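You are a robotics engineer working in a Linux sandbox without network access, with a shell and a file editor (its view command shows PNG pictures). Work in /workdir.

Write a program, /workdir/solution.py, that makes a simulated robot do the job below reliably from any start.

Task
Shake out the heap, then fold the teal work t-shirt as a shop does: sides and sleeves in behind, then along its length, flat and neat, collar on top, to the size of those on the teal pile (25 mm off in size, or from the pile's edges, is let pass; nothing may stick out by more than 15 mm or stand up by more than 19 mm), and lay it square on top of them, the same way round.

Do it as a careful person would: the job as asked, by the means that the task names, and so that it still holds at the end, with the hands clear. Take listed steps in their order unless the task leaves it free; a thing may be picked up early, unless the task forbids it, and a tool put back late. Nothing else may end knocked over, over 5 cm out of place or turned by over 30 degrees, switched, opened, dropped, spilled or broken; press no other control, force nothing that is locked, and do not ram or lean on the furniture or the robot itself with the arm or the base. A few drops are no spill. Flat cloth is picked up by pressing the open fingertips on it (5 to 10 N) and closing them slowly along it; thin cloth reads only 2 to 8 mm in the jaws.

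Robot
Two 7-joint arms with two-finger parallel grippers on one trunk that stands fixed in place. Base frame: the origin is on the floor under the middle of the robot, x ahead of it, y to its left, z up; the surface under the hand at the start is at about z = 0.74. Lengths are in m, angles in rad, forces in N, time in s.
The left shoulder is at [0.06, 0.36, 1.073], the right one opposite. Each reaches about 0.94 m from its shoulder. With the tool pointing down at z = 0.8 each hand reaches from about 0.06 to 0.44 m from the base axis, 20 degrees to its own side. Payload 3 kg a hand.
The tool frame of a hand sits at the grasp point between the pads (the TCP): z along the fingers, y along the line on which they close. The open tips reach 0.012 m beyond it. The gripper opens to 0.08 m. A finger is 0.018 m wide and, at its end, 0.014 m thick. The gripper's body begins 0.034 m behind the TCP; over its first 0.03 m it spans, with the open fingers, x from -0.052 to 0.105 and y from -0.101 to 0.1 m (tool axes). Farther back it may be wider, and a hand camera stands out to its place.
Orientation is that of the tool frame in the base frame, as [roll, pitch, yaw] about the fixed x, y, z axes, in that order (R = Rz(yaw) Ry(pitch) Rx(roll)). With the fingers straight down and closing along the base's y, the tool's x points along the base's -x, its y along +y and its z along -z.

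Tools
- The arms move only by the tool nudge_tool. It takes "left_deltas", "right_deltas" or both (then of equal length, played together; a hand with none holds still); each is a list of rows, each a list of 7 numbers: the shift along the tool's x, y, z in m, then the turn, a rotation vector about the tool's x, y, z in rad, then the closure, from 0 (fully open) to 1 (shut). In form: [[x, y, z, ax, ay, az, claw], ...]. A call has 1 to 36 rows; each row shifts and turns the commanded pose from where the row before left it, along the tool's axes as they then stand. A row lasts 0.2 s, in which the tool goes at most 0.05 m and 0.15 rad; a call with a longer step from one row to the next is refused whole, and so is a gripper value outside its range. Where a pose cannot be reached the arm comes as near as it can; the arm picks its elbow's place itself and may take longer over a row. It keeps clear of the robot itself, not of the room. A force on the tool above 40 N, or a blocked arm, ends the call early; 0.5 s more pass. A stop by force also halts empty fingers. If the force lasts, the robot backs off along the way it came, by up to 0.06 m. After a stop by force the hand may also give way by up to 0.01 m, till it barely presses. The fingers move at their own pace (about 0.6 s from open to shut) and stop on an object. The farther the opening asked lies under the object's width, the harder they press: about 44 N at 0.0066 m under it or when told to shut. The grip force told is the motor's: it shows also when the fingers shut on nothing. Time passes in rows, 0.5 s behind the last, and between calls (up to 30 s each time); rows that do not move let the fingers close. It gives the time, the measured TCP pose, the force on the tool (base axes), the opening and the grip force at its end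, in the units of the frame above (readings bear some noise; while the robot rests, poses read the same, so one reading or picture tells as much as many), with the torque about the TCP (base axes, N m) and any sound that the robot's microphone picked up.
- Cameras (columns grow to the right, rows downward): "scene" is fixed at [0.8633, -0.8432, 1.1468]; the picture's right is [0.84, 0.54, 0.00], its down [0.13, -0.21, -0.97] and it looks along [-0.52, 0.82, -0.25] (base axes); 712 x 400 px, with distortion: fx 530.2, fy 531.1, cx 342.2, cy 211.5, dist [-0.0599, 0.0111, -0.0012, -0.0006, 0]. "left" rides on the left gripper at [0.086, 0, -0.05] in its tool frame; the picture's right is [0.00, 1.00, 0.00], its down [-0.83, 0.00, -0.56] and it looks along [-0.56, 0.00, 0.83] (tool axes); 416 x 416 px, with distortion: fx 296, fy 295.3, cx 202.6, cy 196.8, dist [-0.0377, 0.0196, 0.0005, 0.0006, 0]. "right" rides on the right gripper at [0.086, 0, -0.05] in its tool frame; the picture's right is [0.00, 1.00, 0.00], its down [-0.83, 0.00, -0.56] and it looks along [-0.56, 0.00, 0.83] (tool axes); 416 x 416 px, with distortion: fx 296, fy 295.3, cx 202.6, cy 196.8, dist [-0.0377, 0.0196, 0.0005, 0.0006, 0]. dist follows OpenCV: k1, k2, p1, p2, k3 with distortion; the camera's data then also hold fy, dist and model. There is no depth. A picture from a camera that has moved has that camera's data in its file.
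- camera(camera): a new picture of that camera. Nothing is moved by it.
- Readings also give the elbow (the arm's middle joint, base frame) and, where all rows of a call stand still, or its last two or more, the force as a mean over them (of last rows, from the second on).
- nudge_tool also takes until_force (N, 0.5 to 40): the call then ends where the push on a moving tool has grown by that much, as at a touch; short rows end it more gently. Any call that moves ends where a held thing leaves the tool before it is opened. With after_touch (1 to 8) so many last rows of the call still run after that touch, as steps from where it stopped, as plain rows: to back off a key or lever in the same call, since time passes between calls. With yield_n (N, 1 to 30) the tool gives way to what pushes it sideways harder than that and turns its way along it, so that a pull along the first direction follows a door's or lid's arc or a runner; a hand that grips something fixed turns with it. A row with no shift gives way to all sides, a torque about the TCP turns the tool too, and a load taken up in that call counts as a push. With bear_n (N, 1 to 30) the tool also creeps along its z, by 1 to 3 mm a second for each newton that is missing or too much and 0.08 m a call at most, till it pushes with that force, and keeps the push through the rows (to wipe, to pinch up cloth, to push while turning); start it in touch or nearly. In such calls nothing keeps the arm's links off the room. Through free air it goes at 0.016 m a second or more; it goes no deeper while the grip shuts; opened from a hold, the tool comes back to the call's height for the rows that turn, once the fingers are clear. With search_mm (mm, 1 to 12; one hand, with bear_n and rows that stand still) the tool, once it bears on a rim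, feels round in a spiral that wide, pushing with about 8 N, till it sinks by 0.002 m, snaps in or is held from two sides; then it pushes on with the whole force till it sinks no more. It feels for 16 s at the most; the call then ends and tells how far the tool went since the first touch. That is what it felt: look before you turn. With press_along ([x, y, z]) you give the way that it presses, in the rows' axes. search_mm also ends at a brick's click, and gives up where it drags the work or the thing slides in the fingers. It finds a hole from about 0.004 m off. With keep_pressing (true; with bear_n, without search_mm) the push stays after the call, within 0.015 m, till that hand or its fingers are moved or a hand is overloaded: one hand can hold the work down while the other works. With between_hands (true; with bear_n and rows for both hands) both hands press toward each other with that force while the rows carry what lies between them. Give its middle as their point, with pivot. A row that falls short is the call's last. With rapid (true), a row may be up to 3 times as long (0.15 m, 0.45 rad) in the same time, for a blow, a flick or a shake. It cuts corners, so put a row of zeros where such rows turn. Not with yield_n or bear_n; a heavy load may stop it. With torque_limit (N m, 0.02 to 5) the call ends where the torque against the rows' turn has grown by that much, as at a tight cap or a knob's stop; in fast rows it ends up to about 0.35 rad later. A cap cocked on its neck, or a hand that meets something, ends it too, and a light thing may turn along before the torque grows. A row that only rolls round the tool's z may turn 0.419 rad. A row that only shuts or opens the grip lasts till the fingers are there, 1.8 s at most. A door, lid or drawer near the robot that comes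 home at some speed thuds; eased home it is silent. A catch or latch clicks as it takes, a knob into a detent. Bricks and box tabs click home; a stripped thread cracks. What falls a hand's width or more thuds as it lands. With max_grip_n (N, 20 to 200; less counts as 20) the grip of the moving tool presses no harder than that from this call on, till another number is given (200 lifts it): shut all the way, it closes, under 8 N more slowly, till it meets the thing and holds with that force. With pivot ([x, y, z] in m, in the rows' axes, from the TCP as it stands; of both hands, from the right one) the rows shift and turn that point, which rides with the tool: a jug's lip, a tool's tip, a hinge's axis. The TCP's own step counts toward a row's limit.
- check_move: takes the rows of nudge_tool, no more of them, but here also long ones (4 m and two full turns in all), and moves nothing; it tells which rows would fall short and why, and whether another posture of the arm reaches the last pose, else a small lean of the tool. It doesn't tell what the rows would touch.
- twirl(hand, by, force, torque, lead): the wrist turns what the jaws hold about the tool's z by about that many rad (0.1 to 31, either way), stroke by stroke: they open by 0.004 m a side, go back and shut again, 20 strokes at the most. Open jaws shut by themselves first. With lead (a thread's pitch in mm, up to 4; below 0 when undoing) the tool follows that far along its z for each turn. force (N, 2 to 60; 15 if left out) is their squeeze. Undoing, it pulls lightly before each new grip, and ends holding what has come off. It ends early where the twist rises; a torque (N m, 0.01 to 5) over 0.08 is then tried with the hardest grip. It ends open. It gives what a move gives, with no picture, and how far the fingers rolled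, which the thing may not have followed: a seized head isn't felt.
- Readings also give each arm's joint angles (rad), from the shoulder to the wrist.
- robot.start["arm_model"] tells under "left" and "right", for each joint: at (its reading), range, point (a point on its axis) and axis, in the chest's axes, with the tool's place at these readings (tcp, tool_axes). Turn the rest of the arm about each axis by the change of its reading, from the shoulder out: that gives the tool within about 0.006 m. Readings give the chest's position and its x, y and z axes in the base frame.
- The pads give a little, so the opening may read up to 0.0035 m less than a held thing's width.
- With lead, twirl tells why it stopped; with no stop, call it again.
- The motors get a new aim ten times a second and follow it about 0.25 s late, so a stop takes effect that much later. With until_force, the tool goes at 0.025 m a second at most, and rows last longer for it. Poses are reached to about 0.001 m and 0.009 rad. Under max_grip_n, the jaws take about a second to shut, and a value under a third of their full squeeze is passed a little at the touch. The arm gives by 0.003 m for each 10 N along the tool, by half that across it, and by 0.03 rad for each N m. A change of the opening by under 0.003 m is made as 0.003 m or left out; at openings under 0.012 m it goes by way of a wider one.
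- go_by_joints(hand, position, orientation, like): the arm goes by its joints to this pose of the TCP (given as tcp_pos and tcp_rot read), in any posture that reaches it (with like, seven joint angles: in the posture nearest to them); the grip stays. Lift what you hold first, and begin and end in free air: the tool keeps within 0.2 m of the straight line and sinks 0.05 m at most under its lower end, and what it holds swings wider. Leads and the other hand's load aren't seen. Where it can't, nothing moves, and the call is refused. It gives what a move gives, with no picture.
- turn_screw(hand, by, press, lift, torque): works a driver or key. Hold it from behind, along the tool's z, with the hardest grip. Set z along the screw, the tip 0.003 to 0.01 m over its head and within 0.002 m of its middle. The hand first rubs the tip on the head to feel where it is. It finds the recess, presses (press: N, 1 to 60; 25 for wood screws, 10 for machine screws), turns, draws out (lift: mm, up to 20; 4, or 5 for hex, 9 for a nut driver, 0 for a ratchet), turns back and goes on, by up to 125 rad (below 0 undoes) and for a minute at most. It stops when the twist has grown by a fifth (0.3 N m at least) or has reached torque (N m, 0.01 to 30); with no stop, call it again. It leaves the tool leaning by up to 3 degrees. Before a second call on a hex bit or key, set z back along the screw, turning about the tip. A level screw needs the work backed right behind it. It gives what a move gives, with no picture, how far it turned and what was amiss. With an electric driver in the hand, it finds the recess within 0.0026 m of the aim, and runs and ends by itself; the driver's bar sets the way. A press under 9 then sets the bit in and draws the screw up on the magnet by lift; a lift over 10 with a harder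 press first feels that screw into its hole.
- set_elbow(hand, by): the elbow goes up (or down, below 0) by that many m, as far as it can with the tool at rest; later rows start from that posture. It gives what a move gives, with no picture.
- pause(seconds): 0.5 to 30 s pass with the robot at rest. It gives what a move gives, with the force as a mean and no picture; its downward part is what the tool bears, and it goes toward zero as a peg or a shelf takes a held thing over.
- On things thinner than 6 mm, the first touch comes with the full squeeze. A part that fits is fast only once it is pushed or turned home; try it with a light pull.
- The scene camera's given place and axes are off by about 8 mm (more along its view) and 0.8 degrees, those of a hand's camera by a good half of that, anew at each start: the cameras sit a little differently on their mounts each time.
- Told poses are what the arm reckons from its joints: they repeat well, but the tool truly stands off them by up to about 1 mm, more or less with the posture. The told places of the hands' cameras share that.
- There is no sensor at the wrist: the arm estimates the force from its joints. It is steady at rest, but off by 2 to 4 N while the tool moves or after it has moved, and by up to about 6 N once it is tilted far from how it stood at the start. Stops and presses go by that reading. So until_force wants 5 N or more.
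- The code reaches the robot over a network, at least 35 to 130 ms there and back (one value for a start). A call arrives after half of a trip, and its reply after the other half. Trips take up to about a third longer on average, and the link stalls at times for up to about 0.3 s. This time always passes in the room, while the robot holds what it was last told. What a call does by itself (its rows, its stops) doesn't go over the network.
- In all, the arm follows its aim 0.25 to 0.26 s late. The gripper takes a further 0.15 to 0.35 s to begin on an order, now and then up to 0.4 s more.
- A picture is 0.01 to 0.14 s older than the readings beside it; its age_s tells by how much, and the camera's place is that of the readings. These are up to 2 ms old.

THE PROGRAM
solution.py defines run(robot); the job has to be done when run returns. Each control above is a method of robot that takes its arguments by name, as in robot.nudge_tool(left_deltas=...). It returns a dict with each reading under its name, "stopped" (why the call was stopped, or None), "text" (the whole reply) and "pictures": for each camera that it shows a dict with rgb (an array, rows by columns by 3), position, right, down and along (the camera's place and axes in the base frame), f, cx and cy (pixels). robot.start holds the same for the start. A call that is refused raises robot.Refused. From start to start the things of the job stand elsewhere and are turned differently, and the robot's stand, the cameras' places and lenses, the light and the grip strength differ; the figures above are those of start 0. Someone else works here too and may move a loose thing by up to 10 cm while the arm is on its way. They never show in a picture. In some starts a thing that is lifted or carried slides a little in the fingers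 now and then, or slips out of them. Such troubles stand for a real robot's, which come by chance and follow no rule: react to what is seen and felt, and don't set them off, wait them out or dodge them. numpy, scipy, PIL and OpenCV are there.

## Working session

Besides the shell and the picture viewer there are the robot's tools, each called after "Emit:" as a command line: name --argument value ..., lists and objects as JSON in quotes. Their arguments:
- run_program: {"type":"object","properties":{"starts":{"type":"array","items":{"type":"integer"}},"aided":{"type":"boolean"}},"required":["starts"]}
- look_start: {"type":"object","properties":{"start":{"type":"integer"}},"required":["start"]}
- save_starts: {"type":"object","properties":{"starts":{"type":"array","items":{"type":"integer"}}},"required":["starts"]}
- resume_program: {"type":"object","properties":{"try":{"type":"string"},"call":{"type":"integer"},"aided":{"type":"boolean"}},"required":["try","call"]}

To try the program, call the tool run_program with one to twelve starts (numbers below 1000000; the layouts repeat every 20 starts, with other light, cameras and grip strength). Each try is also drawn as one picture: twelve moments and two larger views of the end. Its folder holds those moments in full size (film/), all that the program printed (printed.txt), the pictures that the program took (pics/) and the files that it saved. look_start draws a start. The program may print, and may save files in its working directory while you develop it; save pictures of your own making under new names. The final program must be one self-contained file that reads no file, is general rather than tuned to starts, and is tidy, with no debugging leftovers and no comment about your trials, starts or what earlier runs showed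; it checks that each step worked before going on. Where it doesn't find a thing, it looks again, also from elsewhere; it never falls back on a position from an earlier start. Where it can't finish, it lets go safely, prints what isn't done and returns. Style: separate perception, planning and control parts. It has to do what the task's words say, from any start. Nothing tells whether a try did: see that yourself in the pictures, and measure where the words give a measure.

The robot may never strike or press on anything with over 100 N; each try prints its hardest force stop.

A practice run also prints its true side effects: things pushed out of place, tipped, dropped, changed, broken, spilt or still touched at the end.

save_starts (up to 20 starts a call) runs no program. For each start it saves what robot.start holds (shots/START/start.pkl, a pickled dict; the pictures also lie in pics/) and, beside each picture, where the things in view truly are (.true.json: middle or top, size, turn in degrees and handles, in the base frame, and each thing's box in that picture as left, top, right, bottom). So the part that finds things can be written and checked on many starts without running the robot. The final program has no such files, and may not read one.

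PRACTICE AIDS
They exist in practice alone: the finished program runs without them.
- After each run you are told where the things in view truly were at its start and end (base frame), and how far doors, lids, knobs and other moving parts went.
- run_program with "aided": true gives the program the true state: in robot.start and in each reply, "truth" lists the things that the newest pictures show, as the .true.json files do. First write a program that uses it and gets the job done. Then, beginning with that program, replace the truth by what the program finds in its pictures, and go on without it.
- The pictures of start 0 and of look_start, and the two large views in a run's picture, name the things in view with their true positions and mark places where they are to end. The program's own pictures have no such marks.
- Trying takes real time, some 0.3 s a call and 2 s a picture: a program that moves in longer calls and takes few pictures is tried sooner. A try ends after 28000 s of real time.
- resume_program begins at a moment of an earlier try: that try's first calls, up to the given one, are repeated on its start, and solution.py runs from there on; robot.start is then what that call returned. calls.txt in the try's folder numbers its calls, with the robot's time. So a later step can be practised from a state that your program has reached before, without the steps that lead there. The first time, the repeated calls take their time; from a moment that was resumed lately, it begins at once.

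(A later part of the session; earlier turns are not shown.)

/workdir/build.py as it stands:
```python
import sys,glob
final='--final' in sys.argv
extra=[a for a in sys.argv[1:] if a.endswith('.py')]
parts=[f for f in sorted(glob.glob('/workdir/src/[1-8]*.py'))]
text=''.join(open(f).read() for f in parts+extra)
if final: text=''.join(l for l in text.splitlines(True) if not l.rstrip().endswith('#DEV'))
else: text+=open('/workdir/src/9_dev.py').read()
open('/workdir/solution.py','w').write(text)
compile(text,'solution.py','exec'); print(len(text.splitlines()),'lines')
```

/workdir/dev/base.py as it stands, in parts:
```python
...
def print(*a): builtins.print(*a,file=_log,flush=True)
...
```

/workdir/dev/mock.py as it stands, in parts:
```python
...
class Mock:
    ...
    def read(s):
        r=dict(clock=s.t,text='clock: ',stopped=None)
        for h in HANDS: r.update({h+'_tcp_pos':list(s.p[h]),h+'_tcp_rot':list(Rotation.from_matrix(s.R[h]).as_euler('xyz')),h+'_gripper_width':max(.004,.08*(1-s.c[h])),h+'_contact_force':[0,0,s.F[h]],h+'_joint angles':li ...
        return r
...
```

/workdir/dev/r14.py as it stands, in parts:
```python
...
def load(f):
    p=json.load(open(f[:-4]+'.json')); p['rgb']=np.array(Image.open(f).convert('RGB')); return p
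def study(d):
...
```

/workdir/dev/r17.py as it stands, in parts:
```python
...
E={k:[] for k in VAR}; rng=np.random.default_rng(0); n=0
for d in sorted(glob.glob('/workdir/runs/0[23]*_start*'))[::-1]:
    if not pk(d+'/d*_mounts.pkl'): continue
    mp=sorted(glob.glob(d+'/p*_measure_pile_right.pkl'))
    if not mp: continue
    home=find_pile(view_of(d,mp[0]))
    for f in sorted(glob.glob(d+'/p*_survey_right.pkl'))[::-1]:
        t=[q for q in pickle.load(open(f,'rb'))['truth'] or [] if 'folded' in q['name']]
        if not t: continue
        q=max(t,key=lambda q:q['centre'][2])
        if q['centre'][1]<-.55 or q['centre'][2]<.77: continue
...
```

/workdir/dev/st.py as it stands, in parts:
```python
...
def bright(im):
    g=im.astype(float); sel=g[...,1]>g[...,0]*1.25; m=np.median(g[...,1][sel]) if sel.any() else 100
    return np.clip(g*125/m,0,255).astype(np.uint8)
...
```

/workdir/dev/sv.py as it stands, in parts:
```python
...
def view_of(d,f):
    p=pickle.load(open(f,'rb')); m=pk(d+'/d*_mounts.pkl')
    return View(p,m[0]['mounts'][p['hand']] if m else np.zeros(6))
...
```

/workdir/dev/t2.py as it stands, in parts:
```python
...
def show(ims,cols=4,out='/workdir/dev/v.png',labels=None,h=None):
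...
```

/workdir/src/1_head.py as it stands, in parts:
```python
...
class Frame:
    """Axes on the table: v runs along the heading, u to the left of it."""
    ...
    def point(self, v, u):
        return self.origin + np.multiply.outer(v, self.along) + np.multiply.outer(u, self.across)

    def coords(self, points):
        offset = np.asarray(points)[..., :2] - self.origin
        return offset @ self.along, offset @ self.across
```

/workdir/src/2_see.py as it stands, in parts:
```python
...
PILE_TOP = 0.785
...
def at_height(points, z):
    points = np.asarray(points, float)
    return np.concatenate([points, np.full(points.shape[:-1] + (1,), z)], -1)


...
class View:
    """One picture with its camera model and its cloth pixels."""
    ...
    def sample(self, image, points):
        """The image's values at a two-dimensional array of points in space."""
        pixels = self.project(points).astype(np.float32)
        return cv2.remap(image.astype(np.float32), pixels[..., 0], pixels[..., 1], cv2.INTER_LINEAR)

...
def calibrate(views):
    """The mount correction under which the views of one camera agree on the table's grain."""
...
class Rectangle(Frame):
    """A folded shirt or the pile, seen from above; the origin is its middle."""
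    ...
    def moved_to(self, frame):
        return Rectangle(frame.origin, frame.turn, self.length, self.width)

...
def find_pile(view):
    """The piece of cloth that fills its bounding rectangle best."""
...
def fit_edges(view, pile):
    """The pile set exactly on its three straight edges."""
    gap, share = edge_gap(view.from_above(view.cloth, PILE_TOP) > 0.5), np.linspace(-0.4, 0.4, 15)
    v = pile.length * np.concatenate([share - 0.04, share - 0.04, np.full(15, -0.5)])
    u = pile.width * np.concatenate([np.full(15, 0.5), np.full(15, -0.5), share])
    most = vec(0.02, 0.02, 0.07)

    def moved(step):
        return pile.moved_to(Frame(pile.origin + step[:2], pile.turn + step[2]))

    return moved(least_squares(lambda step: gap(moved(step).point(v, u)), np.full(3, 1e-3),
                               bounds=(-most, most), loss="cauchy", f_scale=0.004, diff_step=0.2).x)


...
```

```bash
cd /workdir; python3 - <<'E'
s=open('dev/r17.py').read()
a=s.index("    for f in sorted(glob.glob(d+'/p*_survey_right.pkl'))[::-1]:"); b=s.index("        q=max(t,")
s=s[:a]+'''    for g in sorted(glob.glob(d+'/p*_inspect_right.pkl')+glob.glob(d+'/p*_dev_stereo_right.pkl'))[:5]:
        t=[q for q in pickle.load(open(g,'rb'))['truth'] or [] if 'folded' in q['name']]
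        if not t: continue
        f=[x for x in sorted(glob.glob(d+'/p*_survey_right.pkl')) if x<g][-1]
'''+s[b:]
s=s.replace("""    if not mp: continue
    home=find_pile(view_of(d,mp[0]))""","""    home=find_pile(view_of(d,mp[0])) if mp else Rectangle((0,0),0,.353,.283)""")
open('dev/r17.py','w').write(s)
E
time python3 dev/r17.py
```

```text
Traceback (most recent call last):
  File "/workdir/dev/r17.py", line 19, in <module>
    f=[x for x in sorted(glob.glob(d+'/p*_survey_right.pkl')) if x<g][-1]
      ~~~~~~~~~~~~~~~~~~~~~~~~~~~~~~~~~~~~~~~~~~~~~~~~~~~~~~~~~~~~~~~^^^^
IndexError: list index out of range

real	0m8.463s
user	0m6.723s
sys	0m1.668s
```

```bash
cd /workdir; sed -i "s#runs/0\[23\]\*_start\*#runs/03[128]_start*#" dev/r17.py; time python3 dev/r17.py
```

```text
35
now median [-4.4 -0.7 -1.1] p5 [-6.5 -5.1 -2.9] p95 [15.4  2.6  0.8] repeat [0.33 0.82 0.36]
f8 median [-4.  -0.3 -1.3] p5 [-6.1 -2.2 -2.1] p95 [15.6  1.6 -0.6] repeat [0.1  0.22 0.13]
f15 median [-4. -1. -1.] p5 [-6.2 -2.5 -1.9] p95 [15.5  0.9 -0.5] repeat [0.08 0.06 0.04]
m1 median [-3.5 -0.5 -1.3] p5 [-5.8 -6.5 -2.9] p95 [16.4  3.1  1.1] repeat [0.48 2.18 0.91]
m3 median [-1.8 -5.  -0.2] p5 [-4.3 -8.4 -2.7] p95 [17.9  4.7  1.1] repeat [0.37 3.35 1.  ]
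m3f8 median [-1.5  1.1 -1.9] p5 [-3.9 -6.4 -3.1] p95 [18.   2.9  0.9] repeat [0.13 0.99 0.45]
m5 median [ 0.1 -8.2  0.2] p5 [-2.1 -9.9 -2.4] p95 [19.3  5.1  0.9] repeat [0.26 1.96 0.77]
real	0m21.352s
user	0m17.677s
sys	0m4.392s
```

```bash
cd /workdir; sed -i "s#^        break#        print(os.path.basename(d),np.round(E['now'][-1],1),np.round(E['f8'][-1],1),[(np.round(x['centre'],3).tolist(),x['yaw']) for x in t],os.path.basename(f),os.path.basename(g)); break#" dev/r17.py; python3 dev/r17.py | cut -c1-220
```

```text
038_start99 [-3.9  1.6 -1.7] [-3.6  0.8 -1.6] [([0.486, -0.45, 0.778], -77.0), ([0.49, -0.452, 0.758], -80.0)] p112_survey_right.pkl p120_inspect_right.pkl
038_start98 [-2.5  1.3 -1.7] [-2.5  0.7 -1.6] [([0.474, -0.451, 0.778], -77.0), ([0.478, -0.453, 0.758], -80.0)] p112_survey_right.pkl p120_inspect_right.pkl
038_start97 [-5.5 -3.4  0.5] [-4.2 -0.7 -0.7] [([0.481, -0.448, 0.778], -77.0), ([0.486, -0.45, 0.758], -80.0)] p115_survey_right.pkl p123_inspect_right.pkl
038_start95 [-3.9  2.6 -1.9] [-4.1  1.8 -1.6] [([0.484, -0.443, 0.778], -77.0), ([0.489, -0.445, 0.758], -80.0)] p149_survey_right.pkl p157_inspect_right.pkl
038_start94 [-5.3  0.7 -1.6] [-5.7 -0.2 -1.3] [([0.514, -0.449, 0.778], -77.0), ([0.519, -0.451, 0.758], -80.0)] p111_survey_right.pkl p120_inspect_right.pkl
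038_start93 [-5.4 -2.  -0.9] [-5.2 -2.2 -0.9] [([0.49, -0.462, 0.778], -77.0), ([0.494, -0.465, 0.758], -80.0)] p112_survey_right.pkl p131_inspect_right.pkl
038_start91 [-4.9 -2.2  0.7] [-2.9  1.8 -1.5] [([0.481, -0.45, 0.778], -77.0), ([0.486, -0.452, 0.758], -79.0)] p112_survey_right.pkl p120_inspect_right.pkl
038_start90 [-6.4 -0.4 -0.6] [-6.4 -0.6 -0.5] [([0.479, -0.446, 0.778], -77.0), ([0.484, -0.448, 0.758], -80.0)] p114_survey_right.pkl p122_inspect_right.pkl
038_start89 [-4.9 -1.3 -0.4] [-4.1  0.6 -1.3] [([0.485, -0.458, 0.778], -77.0), ([0.489, -0.46, 0.758], -80.0)] p115_survey_right.pkl p128_inspect_right.pkl
038_start87 [-2.6  0.6 -1.7] [-2.7 -0.6 -1.2] [([0.474, -0.446, 0.778], -77.0), ([0.479, -0.448, 0.758], -80.0)] p113_survey_right.pkl p121_inspect_right.pkl
038_start85 [-6.1 -1.8 -0.3] [-4.7  0.6 -1.4] [([0.48, -0.439, 0.778], -77.0), ([0.484, -0.441, 0.758], -80.0)] p113_survey_right.pkl p121_inspect_right.pkl
038_start82 [-5.4  2.  -1.4] [-5.4  1.3 -1.2] [([0.487, -0.441, 0.778], -77.0), ([0.491, -0.444, 0.758], -79.0)] p114_survey_right.pkl p122_inspect_right.pkl
032_start77 [-4.   2.7 -1.7] [-4.3  1.2 -1.1] [([0.484, -0.451, 0.778], -80.0), ([0.489, -0.45, 0.758], -82.0)] p110_survey_right.pkl p118_inspect_right.pkl
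032_start76 [-6.1 -1.7 -0.1] [-4.9  0.8 -1.3] [([0.486, -0.434, 0.778], -80.0), ([0.491, -0.433, 0.758], -82.0)] p110_survey_right.pkl p118_inspect_right.pkl
032_start74 [-4.6 -3.1  0.5] [-3.5 -0.2 -1.1] [([0.508, -0.436, 0.778], -80.0), ([0.513, -0.434, 0.758], -83.0)] p110_survey_right.pkl p119_inspect_right.pkl
032_start72 [17.4 -3.9 -0.7] [18.7 -1.1 -2.1] [([0.465, -0.447, 0.778], -79.0), ([0.492, -0.442, 0.758], -83.0)] p110_survey_right.pkl p118_inspect_right.pkl
032_start68 [-5.  -1.4 -0.5] [-4.9 -1.6 -0.5] [([0.483, -0.431, 0.778], -80.0), ([0.487, -0.43, 0.758], -82.0)] p109_survey_right.pkl p117_inspect_right.pkl
032_start66 [-5.1 -4.5  0.3] [-4.1  0.  -2.1] [([0.485, -0.446, 0.778], -80.0), ([0.49, -0.445, 0.758], -83.0)] p109_survey_right.pkl p117_inspect_right.pkl
032_start65 [-4.1 -2.1 -0.3] [-2.7  0.5 -1.7] [([0.482, -0.432, 0.778], -80.0), ([0.488, -0.431, 0.758], -83.0)] p111_survey_right.pkl p120_inspect_right.pkl
032_start64 [-5.3 -2.1  0.1] [-4.1 -0.6 -0.6] [([0.489, -0.459, 0.778], -80.0), ([0.493, -0.458, 0.758], -82.0)] p111_survey_right.pkl p119_inspect_right.pkl
032_start63 [-6.6 -5.3  0.5] [-5.8 -1.8 -1.2] [([0.49, -0.427, 0.778], -80.0), ([0.495, -0.426, 0.758], -82.0)] p110_survey_right.pkl p118_inspect_right.pkl
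032_start61 [15.3 -0.8 -2.9] [15.3 -2.6 -1.9] [([0.464, -0.421, 0.778], -79.0), ([0.482, -0.419, 0.758], -82.0)] p110_survey_right.pkl p118_inspect_right.pkl
032_start60 [15.5  0.7 -2.7] [15.8  1.4 -3. ] [([0.468, -0.448, 0.778], -78.0), ([0.491, -0.442, 0.758], -82.0)] p107_survey_right.pkl p115_inspect_right.pkl
031_start59 [-1.5  0.1 -1.4] [-1.8 -1.  -0.9] [([0.478, -0.414, 0.778], -80.0), ([0.483, -0.413, 0.758], -82.0)] p109_survey_right.pkl p122_dev_stereo_right.pkl
031_start58 [-4.6  0.7 -2.6] [-4.8 -0.9 -2. ] [([0.489, -0.446, 0.778], -80.0), ([0.494, -0.444, 0.758], -83.0)] p110_survey_right.pkl p124_dev_stereo_right.pkl
031_start55 [-3.5 -0.5 -1.3] [-3.5 -1.3 -1.1] [([0.483, -0.431, 0.778], -80.0), ([0.487, -0.43, 0.758], -82.0)] p106_survey_right.pkl p123_dev_stereo_right.pkl
031_start53 [-5.1 -4.6  0.7] [-3.9 -0.5 -1.3] [([0.496, -0.463, 0.778], -80.0), ([0.501, -0.462, 0.758], -82.0)] p110_survey_right.pkl p129_dev_stereo_right.pkl
031_start51 [ 2.1  1.8 -3. ] [ 1.8 -0.3 -1.9] [([0.477, -0.439, 0.778], -79.0), ([0.485, -0.437, 0.758], -82.0)] p109_survey_right.pkl p122_dev_stereo_right.pkl
031_start50 [-6.2 -5.   0.8] [-4.2 -1.2 -1.3] [([0.483, -0.432, 0.778], -80.0), ([0.488, -0.431, 0.758], -83.0)] p108_survey_right.pkl p121_dev_stereo_right.pkl
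031_start49 [-3.   0.7 -1.9] [-3.7 -2.1 -0.8] [([0.486, -0.446, 0.778], -80.0), ([0.491, -0.444, 0.758], -83.0)] p108_survey_right.pkl p121_dev_stereo_right.pkl
031_start47 [-5.4 -5.9  1. ] [-4.  -1.  -1.4] [([0.483, -0.439, 0.778], -80.0), ([0.488, -0.438, 0.758], -83.0)] p108_survey_right.pkl p121_dev_stereo_right.pkl
031_start46 [-7.   1.9 -1.5] [-7.5  0.1 -0.7] [([0.488, -0.447, 0.778], -80.0), ([0.492, -0.446, 0.758], -82.0)] p111_survey_right.pkl p125_dev_stereo_right.pkl
031_start45 [-4.2 -2.3 -0.8] [-3.6 -0.4 -1.5] [([0.482, -0.422, 0.778], -80.0), ([0.486, -0.421, 0.758], -83.0)] p112_survey_right.pkl p129_dev_stereo_right.pkl
031_start42 [-4.  -4.8  0.2] [-3.5 -0.4 -1.6] [([0.488, -0.43, 0.778], -80.0), ([0.493, -0.429, 0.758], -83.0)] p109_survey_right.pkl p122_dev_stereo_right.pkl
031_start41 [-4.1 -3.9  0.5] [-2.8  0.1 -1.7] [([0.482, -0.421, 0.778], -80.0), ([0.487, -0.42, 0.758], -83.0)] p107_survey_right.pkl p120_dev_stereo_right.pkl
35
now median [-4.4 -0.7 -1.1] p5 [-6.5 -5.1 -2.9] p95 [15.4  2.6  0.8] repeat [0.33 0.82 0.36]
f8 median [-4.  -0.3 -1.3] p5 [-6.1 -2.2 -2.1] p95 [15.6  1.6 -0.6] repeat [0.1  0.22 0.13]
f15 median [-4. -1. -1.] p5 [-6.2 -2.5 -1.9] p95 [15.5  0.9 -0.5] repeat [0.08 0.06 0.04]
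m1 median [-3.5 -0.5 -1.3] p5 [-5.8 -6.5 -2.9] p95 [16.4  3.1  1.1] repeat [0.48 2.18 0.91]
m3 median [-1.8 -5.  -0.2] p5 [-4.3 -8.4 -2.7] p95 [17.9  4.7  1.1] repeat [0.37 3.35 1.  ]
m3f8 median [-1.5  1.1 -1.9] p5 [-3.9 -6.4 -3.1] p95 [18.   2.9  0.9] repeat [0.13 0.99 0.45]
m5 median [ 0.1 -8.2  0.2] p5 [-2.1 -9.9 -2.4] p95 [19.3  5.1  0.9] repeat [0.26 1.96 0.77]
```

```bash
cd /workdir; sed -i 's/bounds=(-most, most), loss="cauchy", f_scale=0.004, diff_step=0.2/bounds=(-most, most), loss="cauchy", f_scale=0.008, diff_step=0.2/' src/2_see.py; python3 build.py --final; diff solution.py final_a.py; python3 dev/mock.py runs/043_start124 2>&1 | tail -2; python3 dev/mock.py runs/043_start131 2>&1 | tail -2; cp solution.py final_b.py
```

```text
1476 lines
348c348
<                                bounds=(-most, most), loss="cauchy", f_scale=0.008, diff_step=0.2).x)
---
>                                bounds=(-most, most), loss="cauchy", f_scale=0.004, diff_step=0.2).x)
The shirt lies folded on the pile.
clock 330.5999999999997
The shirt lies folded on the pile.
clock 426.799999999999
```

Emit:
run_program --starts '[164,166,167,168,170,171,172,173,174,176]'

```text
start 164: the program ran to its end; ended at 388 s after 175 calls; force stops 0; side effects: none; picture: runs/046_start164/film.png
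truly, at the start (base frame, m): teal work t-shirt middle [0.531, -0.265, 0.781], its own corners (two of the hem, then the upper outer ends) [[0.626, -0.252, 0.749], [0.523, -0.287, 0.741], [0.617, -0.158, 0.748], [0.606, -0.329, 0.741]], the middle of its top edge [0.425, -0.231, 0.744], 12% lying open; folded teal t-shirt middle [0.514, -0.659, 0.778], turned -92.0 degrees; folded teal t-shirt middle [0.519, -0.67, 0.758], turned -95.0 degrees; laundry board middle [0.513, -0.665, 0.744], turned -93.0 degrees
truly, at the end (base frame, m): teal work t-shirt middle [0.497, -0.66, 0.8], its own corners (two of the hem, then the upper outer ends) [[0.645, -0.614, 0.794], [0.632, -0.749, 0.796], [0.585, -0.728, 0.798], [0.589, -0.561, 0.798]], the middle of its top edge [0.677, -0.681, 0.79], 29% lying open
The shirt lies folded on the pile.

start 166: the program ran to its end; ended at 453 s after 222 calls; force stops 0; side effects: none; picture: runs/046_start166/film.png
truly, at the start (base frame, m): teal work t-shirt middle [0.531, -0.265, 0.781], its own corners (two of the hem, then the upper outer ends) [[0.626, -0.252, 0.749], [0.523, -0.287, 0.741], [0.617, -0.158, 0.748], [0.606, -0.329, 0.741]], the middle of its top edge [0.425, -0.231, 0.744], 12% lying open; folded teal t-shirt middle [0.507, -0.707, 0.778], turned -80.0 degrees; folded teal t-shirt middle [0.512, -0.706, 0.758], turned -82.0 degrees; laundry board middle [0.508, -0.713, 0.744], turned -81.0 degrees
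truly, at the end (base frame, m): teal work t-shirt middle [0.497, -0.701, 0.801], its own corners (two of the hem, then the upper outer ends) [[0.618, -0.571, 0.793], [0.629, -0.784, 0.795], [0.618, -0.793, 0.802], [0.599, -0.663, 0.795]], the middle of its top edge [0.675, -0.649, 0.79], 30% lying open
The shirt lies folded on the pile.

start 167: the program ran to its end; ended at 452 s after 205 calls; force stops 0; side effects: none; picture: runs/046_start167/film.png
truly, at the start (base frame, m): teal work t-shirt middle [0.531, -0.265, 0.781], its own corners (two of the hem, then the upper outer ends) [[0.626, -0.252, 0.749], [0.523, -0.287, 0.741], [0.617, -0.158, 0.748], [0.606, -0.329, 0.741]], the middle of its top edge [0.425, -0.231, 0.744], 12% lying open; folded teal t-shirt middle [0.475, -0.669, 0.778], turned -88.0 degrees; folded teal t-shirt middle [0.481, -0.676, 0.758], turned -91.0 degrees; laundry board middle [0.475, -0.675, 0.744], turned -90.0 degrees
truly, at the end (base frame, m): teal work t-shirt middle [0.453, -0.667, 0.8], its own corners (two of the hem, then the upper outer ends) [[0.586, -0.6, 0.796], [0.581, -0.776, 0.798], [0.559, -0.769, 0.798], [0.54, -0.623, 0.796]], the middle of its top edge [0.64, -0.656, 0.79], 30% lying open
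The shirt lies folded on the pile.

start 168: the program ran to its end; ended at 412 s after 191 calls; force stops 0; side effects: none; picture: runs/046_start168/film.png
truly, at the start (base frame, m): teal work t-shirt middle [0.531, -0.265, 0.781], its own corners (two of the hem, then the upper outer ends) [[0.626, -0.252, 0.749], [0.523, -0.287, 0.741], [0.617, -0.158, 0.748], [0.606, -0.329, 0.741]], the middle of its top edge [0.425, -0.231, 0.744], 12% lying open; folded teal t-shirt middle [0.491, -0.651, 0.778], turned -91.0 degrees; folded teal t-shirt middle [0.497, -0.66, 0.758], turned -93.0 degrees; laundry board middle [0.491, -0.656, 0.744], turned -92.0 degrees
truly, at the end (base frame, m): teal work t-shirt middle [0.473, -0.645, 0.799], its own corners (two of the hem, then the upper outer ends) [[0.619, -0.569, 0.793], [0.594, -0.732, 0.795], [0.563, -0.714, 0.796], [0.578, -0.619, 0.8]], the middle of its top edge [0.659, -0.661, 0.79], 30% lying open
The shirt lies folded on the pile.

start 170: the program ran to its end; ended at 1036 s after 479 calls; force stops 0; side effects: none; picture: runs/046_start170/film.png
truly, at the start (base frame, m): teal work t-shirt middle [0.531, -0.265, 0.781], its own corners (two of the hem, then the upper outer ends) [[0.626, -0.253, 0.749], [0.523, -0.287, 0.741], [0.617, -0.158, 0.748], [0.606, -0.33, 0.741]], the middle of its top edge [0.425, -0.231, 0.744], 12% lying open; folded teal t-shirt middle [0.477, -0.681, 0.778], turned -89.0 degrees; folded teal t-shirt middle [0.483, -0.688, 0.758], turned -91.0 degrees; laundry board middle [0.477, -0.686, 0.744], turned -90.0 degrees
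truly, at the end (base frame, m): teal work t-shirt middle [0.453, -0.684, 0.8], its own corners (two of the hem, then the upper outer ends) [[0.594, -0.598, 0.806], [0.578, -0.767, 0.795], [0.552, -0.787, 0.8], [0.549, -0.646, 0.797]], the middle of its top edge [0.636, -0.67, 0.79], 29% lying open
The shirt lies folded on the pile.

start 171: the program ran to its end; ended at 417 s after 191 calls; force stops 0; side effects: none; picture: runs/046_start171/film.png
truly, at the start (base frame, m): teal work t-shirt middle [0.519, -0.235, 0.781], its own corners (two of the hem, then the upper outer ends) [[0.424, -0.248, 0.749], [0.527, -0.213, 0.741], [0.433, -0.342, 0.748], [0.444, -0.171, 0.741]], the middle of its top edge [0.625, -0.269, 0.744], 12% lying open; folded teal t-shirt middle [0.489, -0.74, 0.778], turned -83.0 degrees; folded teal t-shirt middle [0.494, -0.74, 0.758], turned -86.0 degrees; laundry board middle [0.49, -0.745, 0.744], turned -84.0 degrees
truly, at the end (base frame, m): teal work t-shirt middle [0.471, -0.735, 0.8], its own corners (two of the hem, then the upper outer ends) [[0.608, -0.66, 0.795], [0.609, -0.801, 0.795], [0.576, -0.792, 0.8], [0.562, -0.678, 0.805]], the middle of its top edge [0.653, -0.723, 0.79], 29% lying open
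The shirt lies folded on the pile.

start 172: the program ran to its end; ended at 455 s after 228 calls; force stops 0; side effects: none; picture: runs/046_start172/film.png
truly, at the start (base frame, m): teal work t-shirt middle [0.519, -0.235, 0.781], its own corners (two of the hem, then the upper outer ends) [[0.424, -0.248, 0.749], [0.527, -0.213, 0.741], [0.433, -0.342, 0.748], [0.444, -0.171, 0.741]], the middle of its top edge [0.625, -0.269, 0.744], 12% lying open; folded teal t-shirt middle [0.523, -0.676, 0.778], turned -91.0 degrees; folded teal t-shirt middle [0.528, -0.687, 0.758], turned -94.0 degrees; laundry board middle [0.523, -0.682, 0.744], turned -92.0 degrees
truly, at the end (base frame, m): teal work t-shirt middle [0.51, -0.675, 0.799], its own corners (two of the hem, then the upper outer ends) [[0.674, -0.527, 0.791], [0.644, -0.78, 0.802], [0.589, -0.759, 0.801], [0.633, -0.594, 0.794]], the middle of its top edge [0.68, -0.696, 0.79], 30% lying open
The shirt lies folded on the pile.

start 173: the program ran to its end; ended at 478 s after 220 calls; force stops 0; side effects: none; picture: runs/046_start173/film.png
truly, at the start (base frame, m): teal work t-shirt middle [0.531, -0.265, 0.781], its own corners (two of the hem, then the upper outer ends) [[0.626, -0.252, 0.749], [0.523, -0.287, 0.741], [0.617, -0.158, 0.748], [0.606, -0.329, 0.741]], the middle of its top edge [0.425, -0.231, 0.744], 12% lying open; folded teal t-shirt middle [0.528, -0.678, 0.778], turned -92.0 degrees; folded teal t-shirt middle [0.533, -0.689, 0.758], turned -94.0 degrees; laundry board middle [0.528, -0.684, 0.744], turned -93.0 degrees
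truly, at the end (base frame, m): teal work t-shirt middle [0.514, -0.682, 0.8], its own corners (two of the hem, then the upper outer ends) [[0.674, -0.598, 0.794], [0.64, -0.801, 0.797], [0.61, -0.803, 0.8], [0.595, -0.662, 0.793]], the middle of its top edge [0.691, -0.678, 0.79], 30% lying open
The shirt lies folded on the pile.

start 174: the program ran to its end; ended at 493 s after 250 calls; force stops 0; side effects: none; picture: runs/046_start174/film.png
truly, at the start (base frame, m): teal work t-shirt middle [0.519, -0.235, 0.781], its own corners (two of the hem, then the upper outer ends) [[0.424, -0.248, 0.749], [0.527, -0.213, 0.741], [0.433, -0.342, 0.748], [0.444, -0.171, 0.741]], the middle of its top edge [0.625, -0.269, 0.744], 12% lying open
truly, at the end (base frame, m): teal work t-shirt middle [0.497, -0.698, 0.799], its own corners (two of the hem, then the upper outer ends) [[0.669, -0.653, 0.794], [0.582, -0.838, 0.797], [0.54, -0.859, 0.8], [0.607, -0.723, 0.794]], the middle of its top edge [0.672, -0.739, 0.79], 31% lying open
The shirt lies folded on the pile.

start 176: the program ran to its end; ended at 429 s after 206 calls; force stops 0; side effects: none; picture: runs/046_start176/film.png
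truly, at the start (base frame, m): teal work t-shirt middle [0.519, -0.235, 0.781], its own corners (two of the hem, then the upper outer ends) [[0.424, -0.248, 0.749], [0.527, -0.213, 0.741], [0.433, -0.342, 0.748], [0.444, -0.171, 0.741]], the middle of its top edge [0.625, -0.269, 0.744], 12% lying open; folded teal t-shirt middle [0.528, -0.682, 0.778], turned -90.0 degrees; folded teal t-shirt middle [0.534, -0.691, 0.758], turned -93.0 degrees; laundry board middle [0.528, -0.687, 0.744], turned -92.0 degrees
truly, at the end (base frame, m): teal work t-shirt middle [0.51, -0.686, 0.8], its own corners (two of the hem, then the upper outer ends) [[0.653, -0.627, 0.795], [0.63, -0.768, 0.799], [0.6, -0.781, 0.799], [0.589, -0.67, 0.798]], the middle of its top edge [0.694, -0.696, 0.79], 29% lying open
The shirt lies folded on the pile.
```

```bash
cd /workdir; cmp solution.py final_b.py && echo same; head -3 dev/t2.py; python3 dev/r14.py 46
```

```text
same
import json,glob,os,sys,pickle
for _f in sorted(glob.glob('/workdir/src/[1-8]*.py')): exec(compile(open(_f).read(),_f,'exec'))
np.set_printoptions(precision=3,suppress=True,linewidth=200)
164 0 2 Wmed=276 Wext=280 Lext=360 medL=136 medR=140 bL=2 bR=2 near=180 far=180 bump=7 top=32 pw=282 pl=352 True []
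     board off [-6. -1.] turn -2.3
166 0 5 Wmed=272 Wext=286 Lext=366 medL=144 medR=128 bL=6 bR=8 near=176 far=190 bump=9 top=33 pw=281 pl=351 True []
     board off [-8.  9.] turn 0.1
167 0 4 Wmed=276 Wext=282 Lext=370 medL=142 medR=134 bL=4 bR=2 near=188 far=182 bump=9 top=34 pw=282 pl=354 True []
     board off [-17.   3.] turn 0.6
168 0 3 Wmed=272 Wext=280 Lext=364 medL=136 medR=136 bL=4 bR=4 near=178 far=186 bump=11 top=33 pw=282 pl=352 True []
     board off [-10.   9.] turn -5.0
170 1 3 Wmed=278 Wext=286 Lext=362 medL=136 medR=142 bL=4 bR=4 near=182 far=180 bump=8 top=33 pw=282 pl=352 True []
     board off [-14.  -2.] turn -0.8
171 0 3 Wmed=274 Wext=286 Lext=364 medL=136 medR=138 bL=6 bR=6 near=182 far=182 bump=8 top=33 pw=284 pl=353 True []
     board off [-10.   6.] turn -3.0
172 0 5 Wmed=286 Wext=294 Lext=354 medL=146 medR=140 bL=4 bR=4 near=180 far=174 bump=11 top=35 pw=282 pl=352 True []
     board off [-7. -5.] turn -5.4
173 0 4 Wmed=290 Wext=298 Lext=364 medL=144 medR=146 bL=4 bR=4 near=178 far=186 bump=11 top=36 pw=283 pl=352 True []
     board off [-5. -8.] turn -2.3
174 0 5 Wmed=284 Wext=302 Lext=368 medL=148 medR=136 bL=8 bR=10 near=180 far=188 bump=9 top=32 pw=284 pl=353 True []
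     board off [-11.   9.] turn -2.6
176 0 4 Wmed=276 Wext=282 Lext=360 medL=132 medR=144 bL=4 bR=2 near=180 far=180 bump=11 top=35 pw=280 pl=352 True []
     board off [-11.  -5.] turn -4.4
```

View /workdir/dev/v.png

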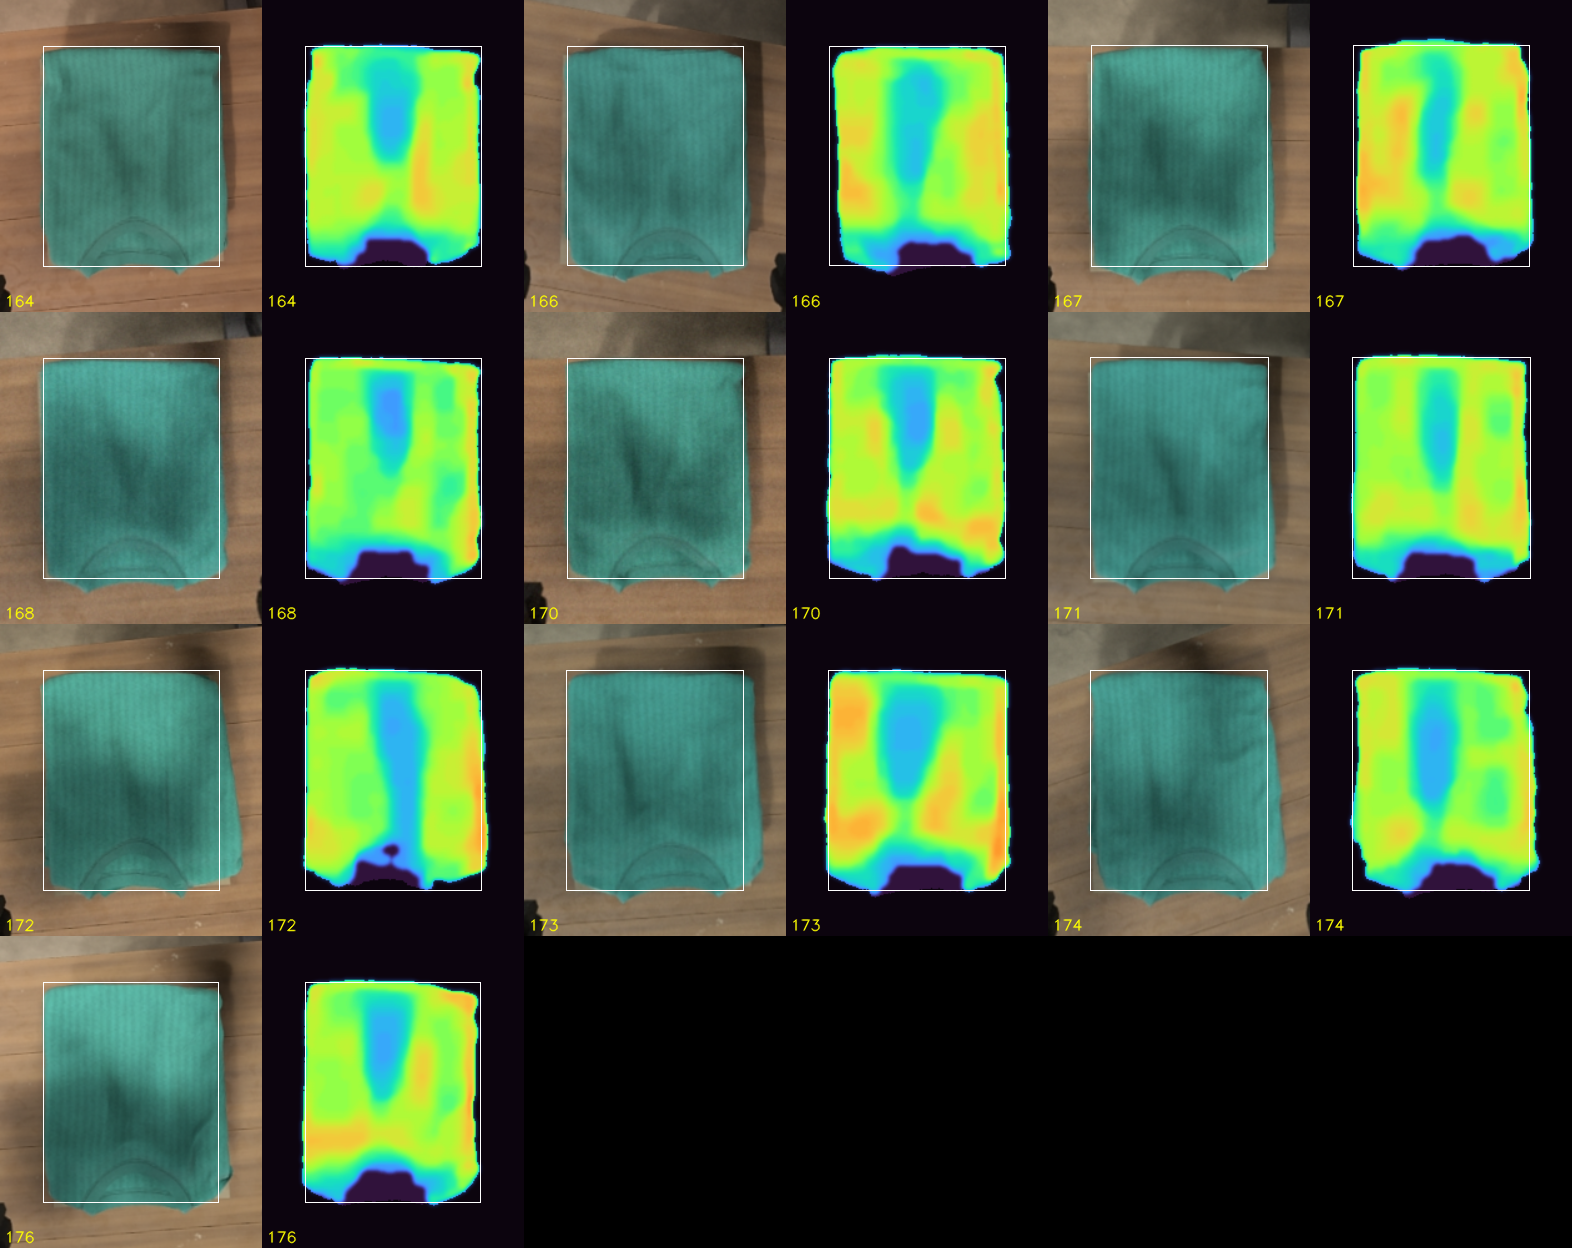

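```bash
cd /workdir; cat > dev/r18.py <<'E'
exec(open('/workdir/dev/r14.py').read().split("if __name__=='__main__':\n    ims")[0])
ims=[];lab=[]
for n in sys.argv[2:]:
    d=f'/workdir/runs/0{sys.argv[1]}_start{n}'; s=study(d)
    F=[f for f in sorted(glob.glob(d+'/pics/*.png')) if not os.path.basename(f).startswith('000')]
    R=[f for f in F if 'right' in f]; c='/workdir/dev/cache/m_'+sid(d)+'.pkl'
    if not os.path.exists(c): pickle.dump(calibrate([View(load(f)) for f in R[:4]]),open(c,'wb'))
    m=pickle.load(open(c,'rb')); vw=lambda f:View(load(f),m)
    r=types.SimpleNamespace(**s['lays'][-1][-1]); p=Rectangle(*r.pile); e=p.moved_to(Frame(*s['end']))
    I=[f for f in R if abs(load(f)['position'][2]-1.23)<.025][-5:]
    print(n,[os.path.basename(f) for f in R[-8:]])
    for f,fr in ((I[0],p),(I[3],p),(I[4],p),(R[-1],e)):
        v=vw(f); lv=np.arange(-.16,.17,.02); print('  eye',np.round([*fr.coords(v.eye),v.eye[2]],3))
        for z in (.005,.02):
            cl=v.sample(v.cloth,at_height(fr.point(r.v,r.u),PILE_TOP+z))>.5
            E=[np.array([(sg*r.u[cl&(abs(r.v-l)<.004)]).max(initial=0) for l in lv]) for sg in (1,-1)]
            print('   z',z,'L',np.round(1000*E[0]).astype(int),'W',np.round(1000*(E[0]+E[1])).astype(int))
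        V_,U_=np.meshgrid(np.arange(-.22,.22,.001),np.arange(-.2,.2,.001),indexing='ij')
        im=bright(v.sample(v.rgb,at_height(fr.point(V_,U_),PILE_TOP+.012))); px=lambda v,u:(int((u+.2)*1000),int((v+.22)*1000)); cv2.rectangle(im,px(-p.length/2,-p.width/2),px(p.length/2,p.width/2),(255,255,255),1); ims.append(im); lab.append(n+' '+os.path.basename(f)[:3])
show(ims,4,labels=lab)
E
python3 dev/r18.py 46 172 173 174
```

```text
172 ['231_right.png', '233_right.png', '245_right.png', '247_right.png', '249_right.png', '251_right.png', '253_right.png', '266_right.png']
  eye [0.054 0.062 1.241]
   z 0.005 L [138 142 144 144 146 148 148 150 152 154 156 156 158 158 158 158 130] W [286 290 292 292 296 298 296 300 302 304 308 310 314 316 316 310 256]
   z 0.02 L [126 138 140 142 142 144 146 148 150 152 152 154 156 154 156 156 112] W [266 280 282 284 284 286 288 290 292 296 298 300 304 304 306 300 224]
  eye [-0.099  0.103  1.222]
   z 0.005 L [132 140 142 144 146 146 148 150 152 152 154 156 158 158 160 160 146] W [282 290 292 294 298 298 298 300 302 302 308 310 314 314 316 314 286]
   z 0.02 L [128 138 140 142 144 146 146 150 150 152 152 154 156 156 158 154 116] W [270 280 282 284 286 288 288 292 292 296 296 300 302 304 304 298 224]
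  eye [-0.117  0.002  1.242]
   z 0.005 L [132 142 146 148 150 150 152 154 156 158 158 158 160 162 160 160 152] W [276 288 292 294 296 296 298 300 304 308 310 312 314 318 318 310 292]
   z 0.02 L [126 138 142 144 144 146 148 150 152 152 154 154 156 156 154 152 120] W [266 278 282 284 286 288 288 292 296 296 300 302 306 308 300 296 232]
  eye [-0.051  0.011  1.302]
   z 0.005 L [136 142 146 150 152 154 156 160 164 166 170 172 176 176 176 176 156] W [276 286 290 292 294 296 296 298 302 306 310 312 316 316 316 316 286]
   z 0.02 L [126 138 142 146 148 150 152 156 160 162 166 168 172 172 172 170 132] W [258 278 280 284 286 286 286 290 294 296 302 304 306 308 308 298 258]
173 ['222_right.png', '224_right.png', '236_right.png', '238_right.png', '240_right.png', '242_right.png', '244_right.png', '258_right.png']
  eye [0.049 0.056 1.241]
   z 0.005 L [150 152 150 148 148 150 150 150 152 152 156 156 156 156 156 154 138] W [302 306 302 302 302 306 306 306 310 310 314 316 316 314 312 308 276]
   z 0.02 L [146 148 148 146 144 146 146 148 148 148 152 152 152 152 152 150 130] W [290 294 294 292 292 294 296 298 298 300 304 306 304 302 302 296 254]
  eye [-0.102  0.094  1.22 ]
   z 0.005 L [148 148 150 146 148 148 148 150 150 152 152 154 154 154 152 154 144] W [302 304 304 300 306 306 308 308 310 312 312 316 318 316 310 310 292]
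   z 0.02 L [144 146 148 146 146 146 146 148 150 150 152 152 152 152 152 150 132] W [288 292 294 292 294 294 296 298 300 300 304 306 304 304 300 294 256]
  eye [-0.122 -0.005  1.239]
   z 0.005 L [152 154 154 152 152 152 152 154 154 156 156 158 158 158 156 158 146] W [300 304 304 302 302 302 306 306 308 310 310 316 318 316 310 310 290]
   z 0.02 L [146 148 148 146 146 146 146 148 148 150 152 152 152 152 150 150 134] W [290 292 294 290 292 292 294 296 298 300 302 306 306 302 298 296 256]
  eye [-0.057  0.006  1.3  ]
   z 0.005 L [158 158 160 160 158 160 162 164 166 166 170 170 172 172 170 172 158] W [296 300 302 300 298 300 304 306 308 308 312 312 316 316 310 308 290]
   z 0.02 L [152 154 156 154 154 156 158 160 160 162 164 166 168 166 168 166 148] W [286 292 294 290 290 292 296 296 296 300 302 304 308 306 302 296 272]
174 ['250_right.png', '253_right.png', '268_right.png', '270_right.png', '272_right.png', '274_right.png', '276_right.png', '289_right.png']
  eye [0.049 0.059 1.245]
   z 0.005 L [138 144 142 148 150 150 154 154 158 156 156 158 160 162 164 162 138] W [286 286 286 292 294 296 300 300 306 304 304 310 310 310 302 298 266]
   z 0.02 L [134 138 138 144 148 148 150 152 154 154 154 154 158 158 160 158 132] W [276 276 274 282 286 286 290 292 294 294 296 298 300 300 290 286 252]
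  eye [-0.103  0.099  1.226]
   z 0.005 L [134 140 140 144 148 150 152 154 156 158 154 158 160 162 164 162 140] W [286 288 286 292 294 296 298 300 304 306 304 310 312 312 304 298 270]
   z 0.02 L [134 138 140 142 146 148 150 152 156 154 154 158 158 160 160 156 126] W [278 278 278 280 284 286 288 290 294 292 296 302 300 302 290 280 240]
  eye [-0.122 -0.     1.245]
   z 0.005 L [136 144 144 148 152 154 154 156 158 160 158 160 160 162 162 162 142] W [282 286 286 290 294 298 300 302 304 308 306 310 310 312 302 298 270]
   z 0.02 L [132 140 138 142 146 148 150 152 154 154 152 154 156 158 158 154 126] W [274 278 276 280 284 288 292 294 296 296 296 300 298 302 292 282 244]
  eye [-0.051  0.003  1.305]
   z 0.005 L [136 144 144 146 152 154 156 158 160 162 162 162 166 168 170 170 158] W [280 288 284 286 290 296 300 302 304 306 306 306 312 312 312 302 284]
   z 0.02 L [132 138 140 140 146 150 150 154 156 158 158 158 160 164 166 164 144] W [266 278 274 276 280 286 290 294 294 298 296 298 302 304 296 290 264]
```

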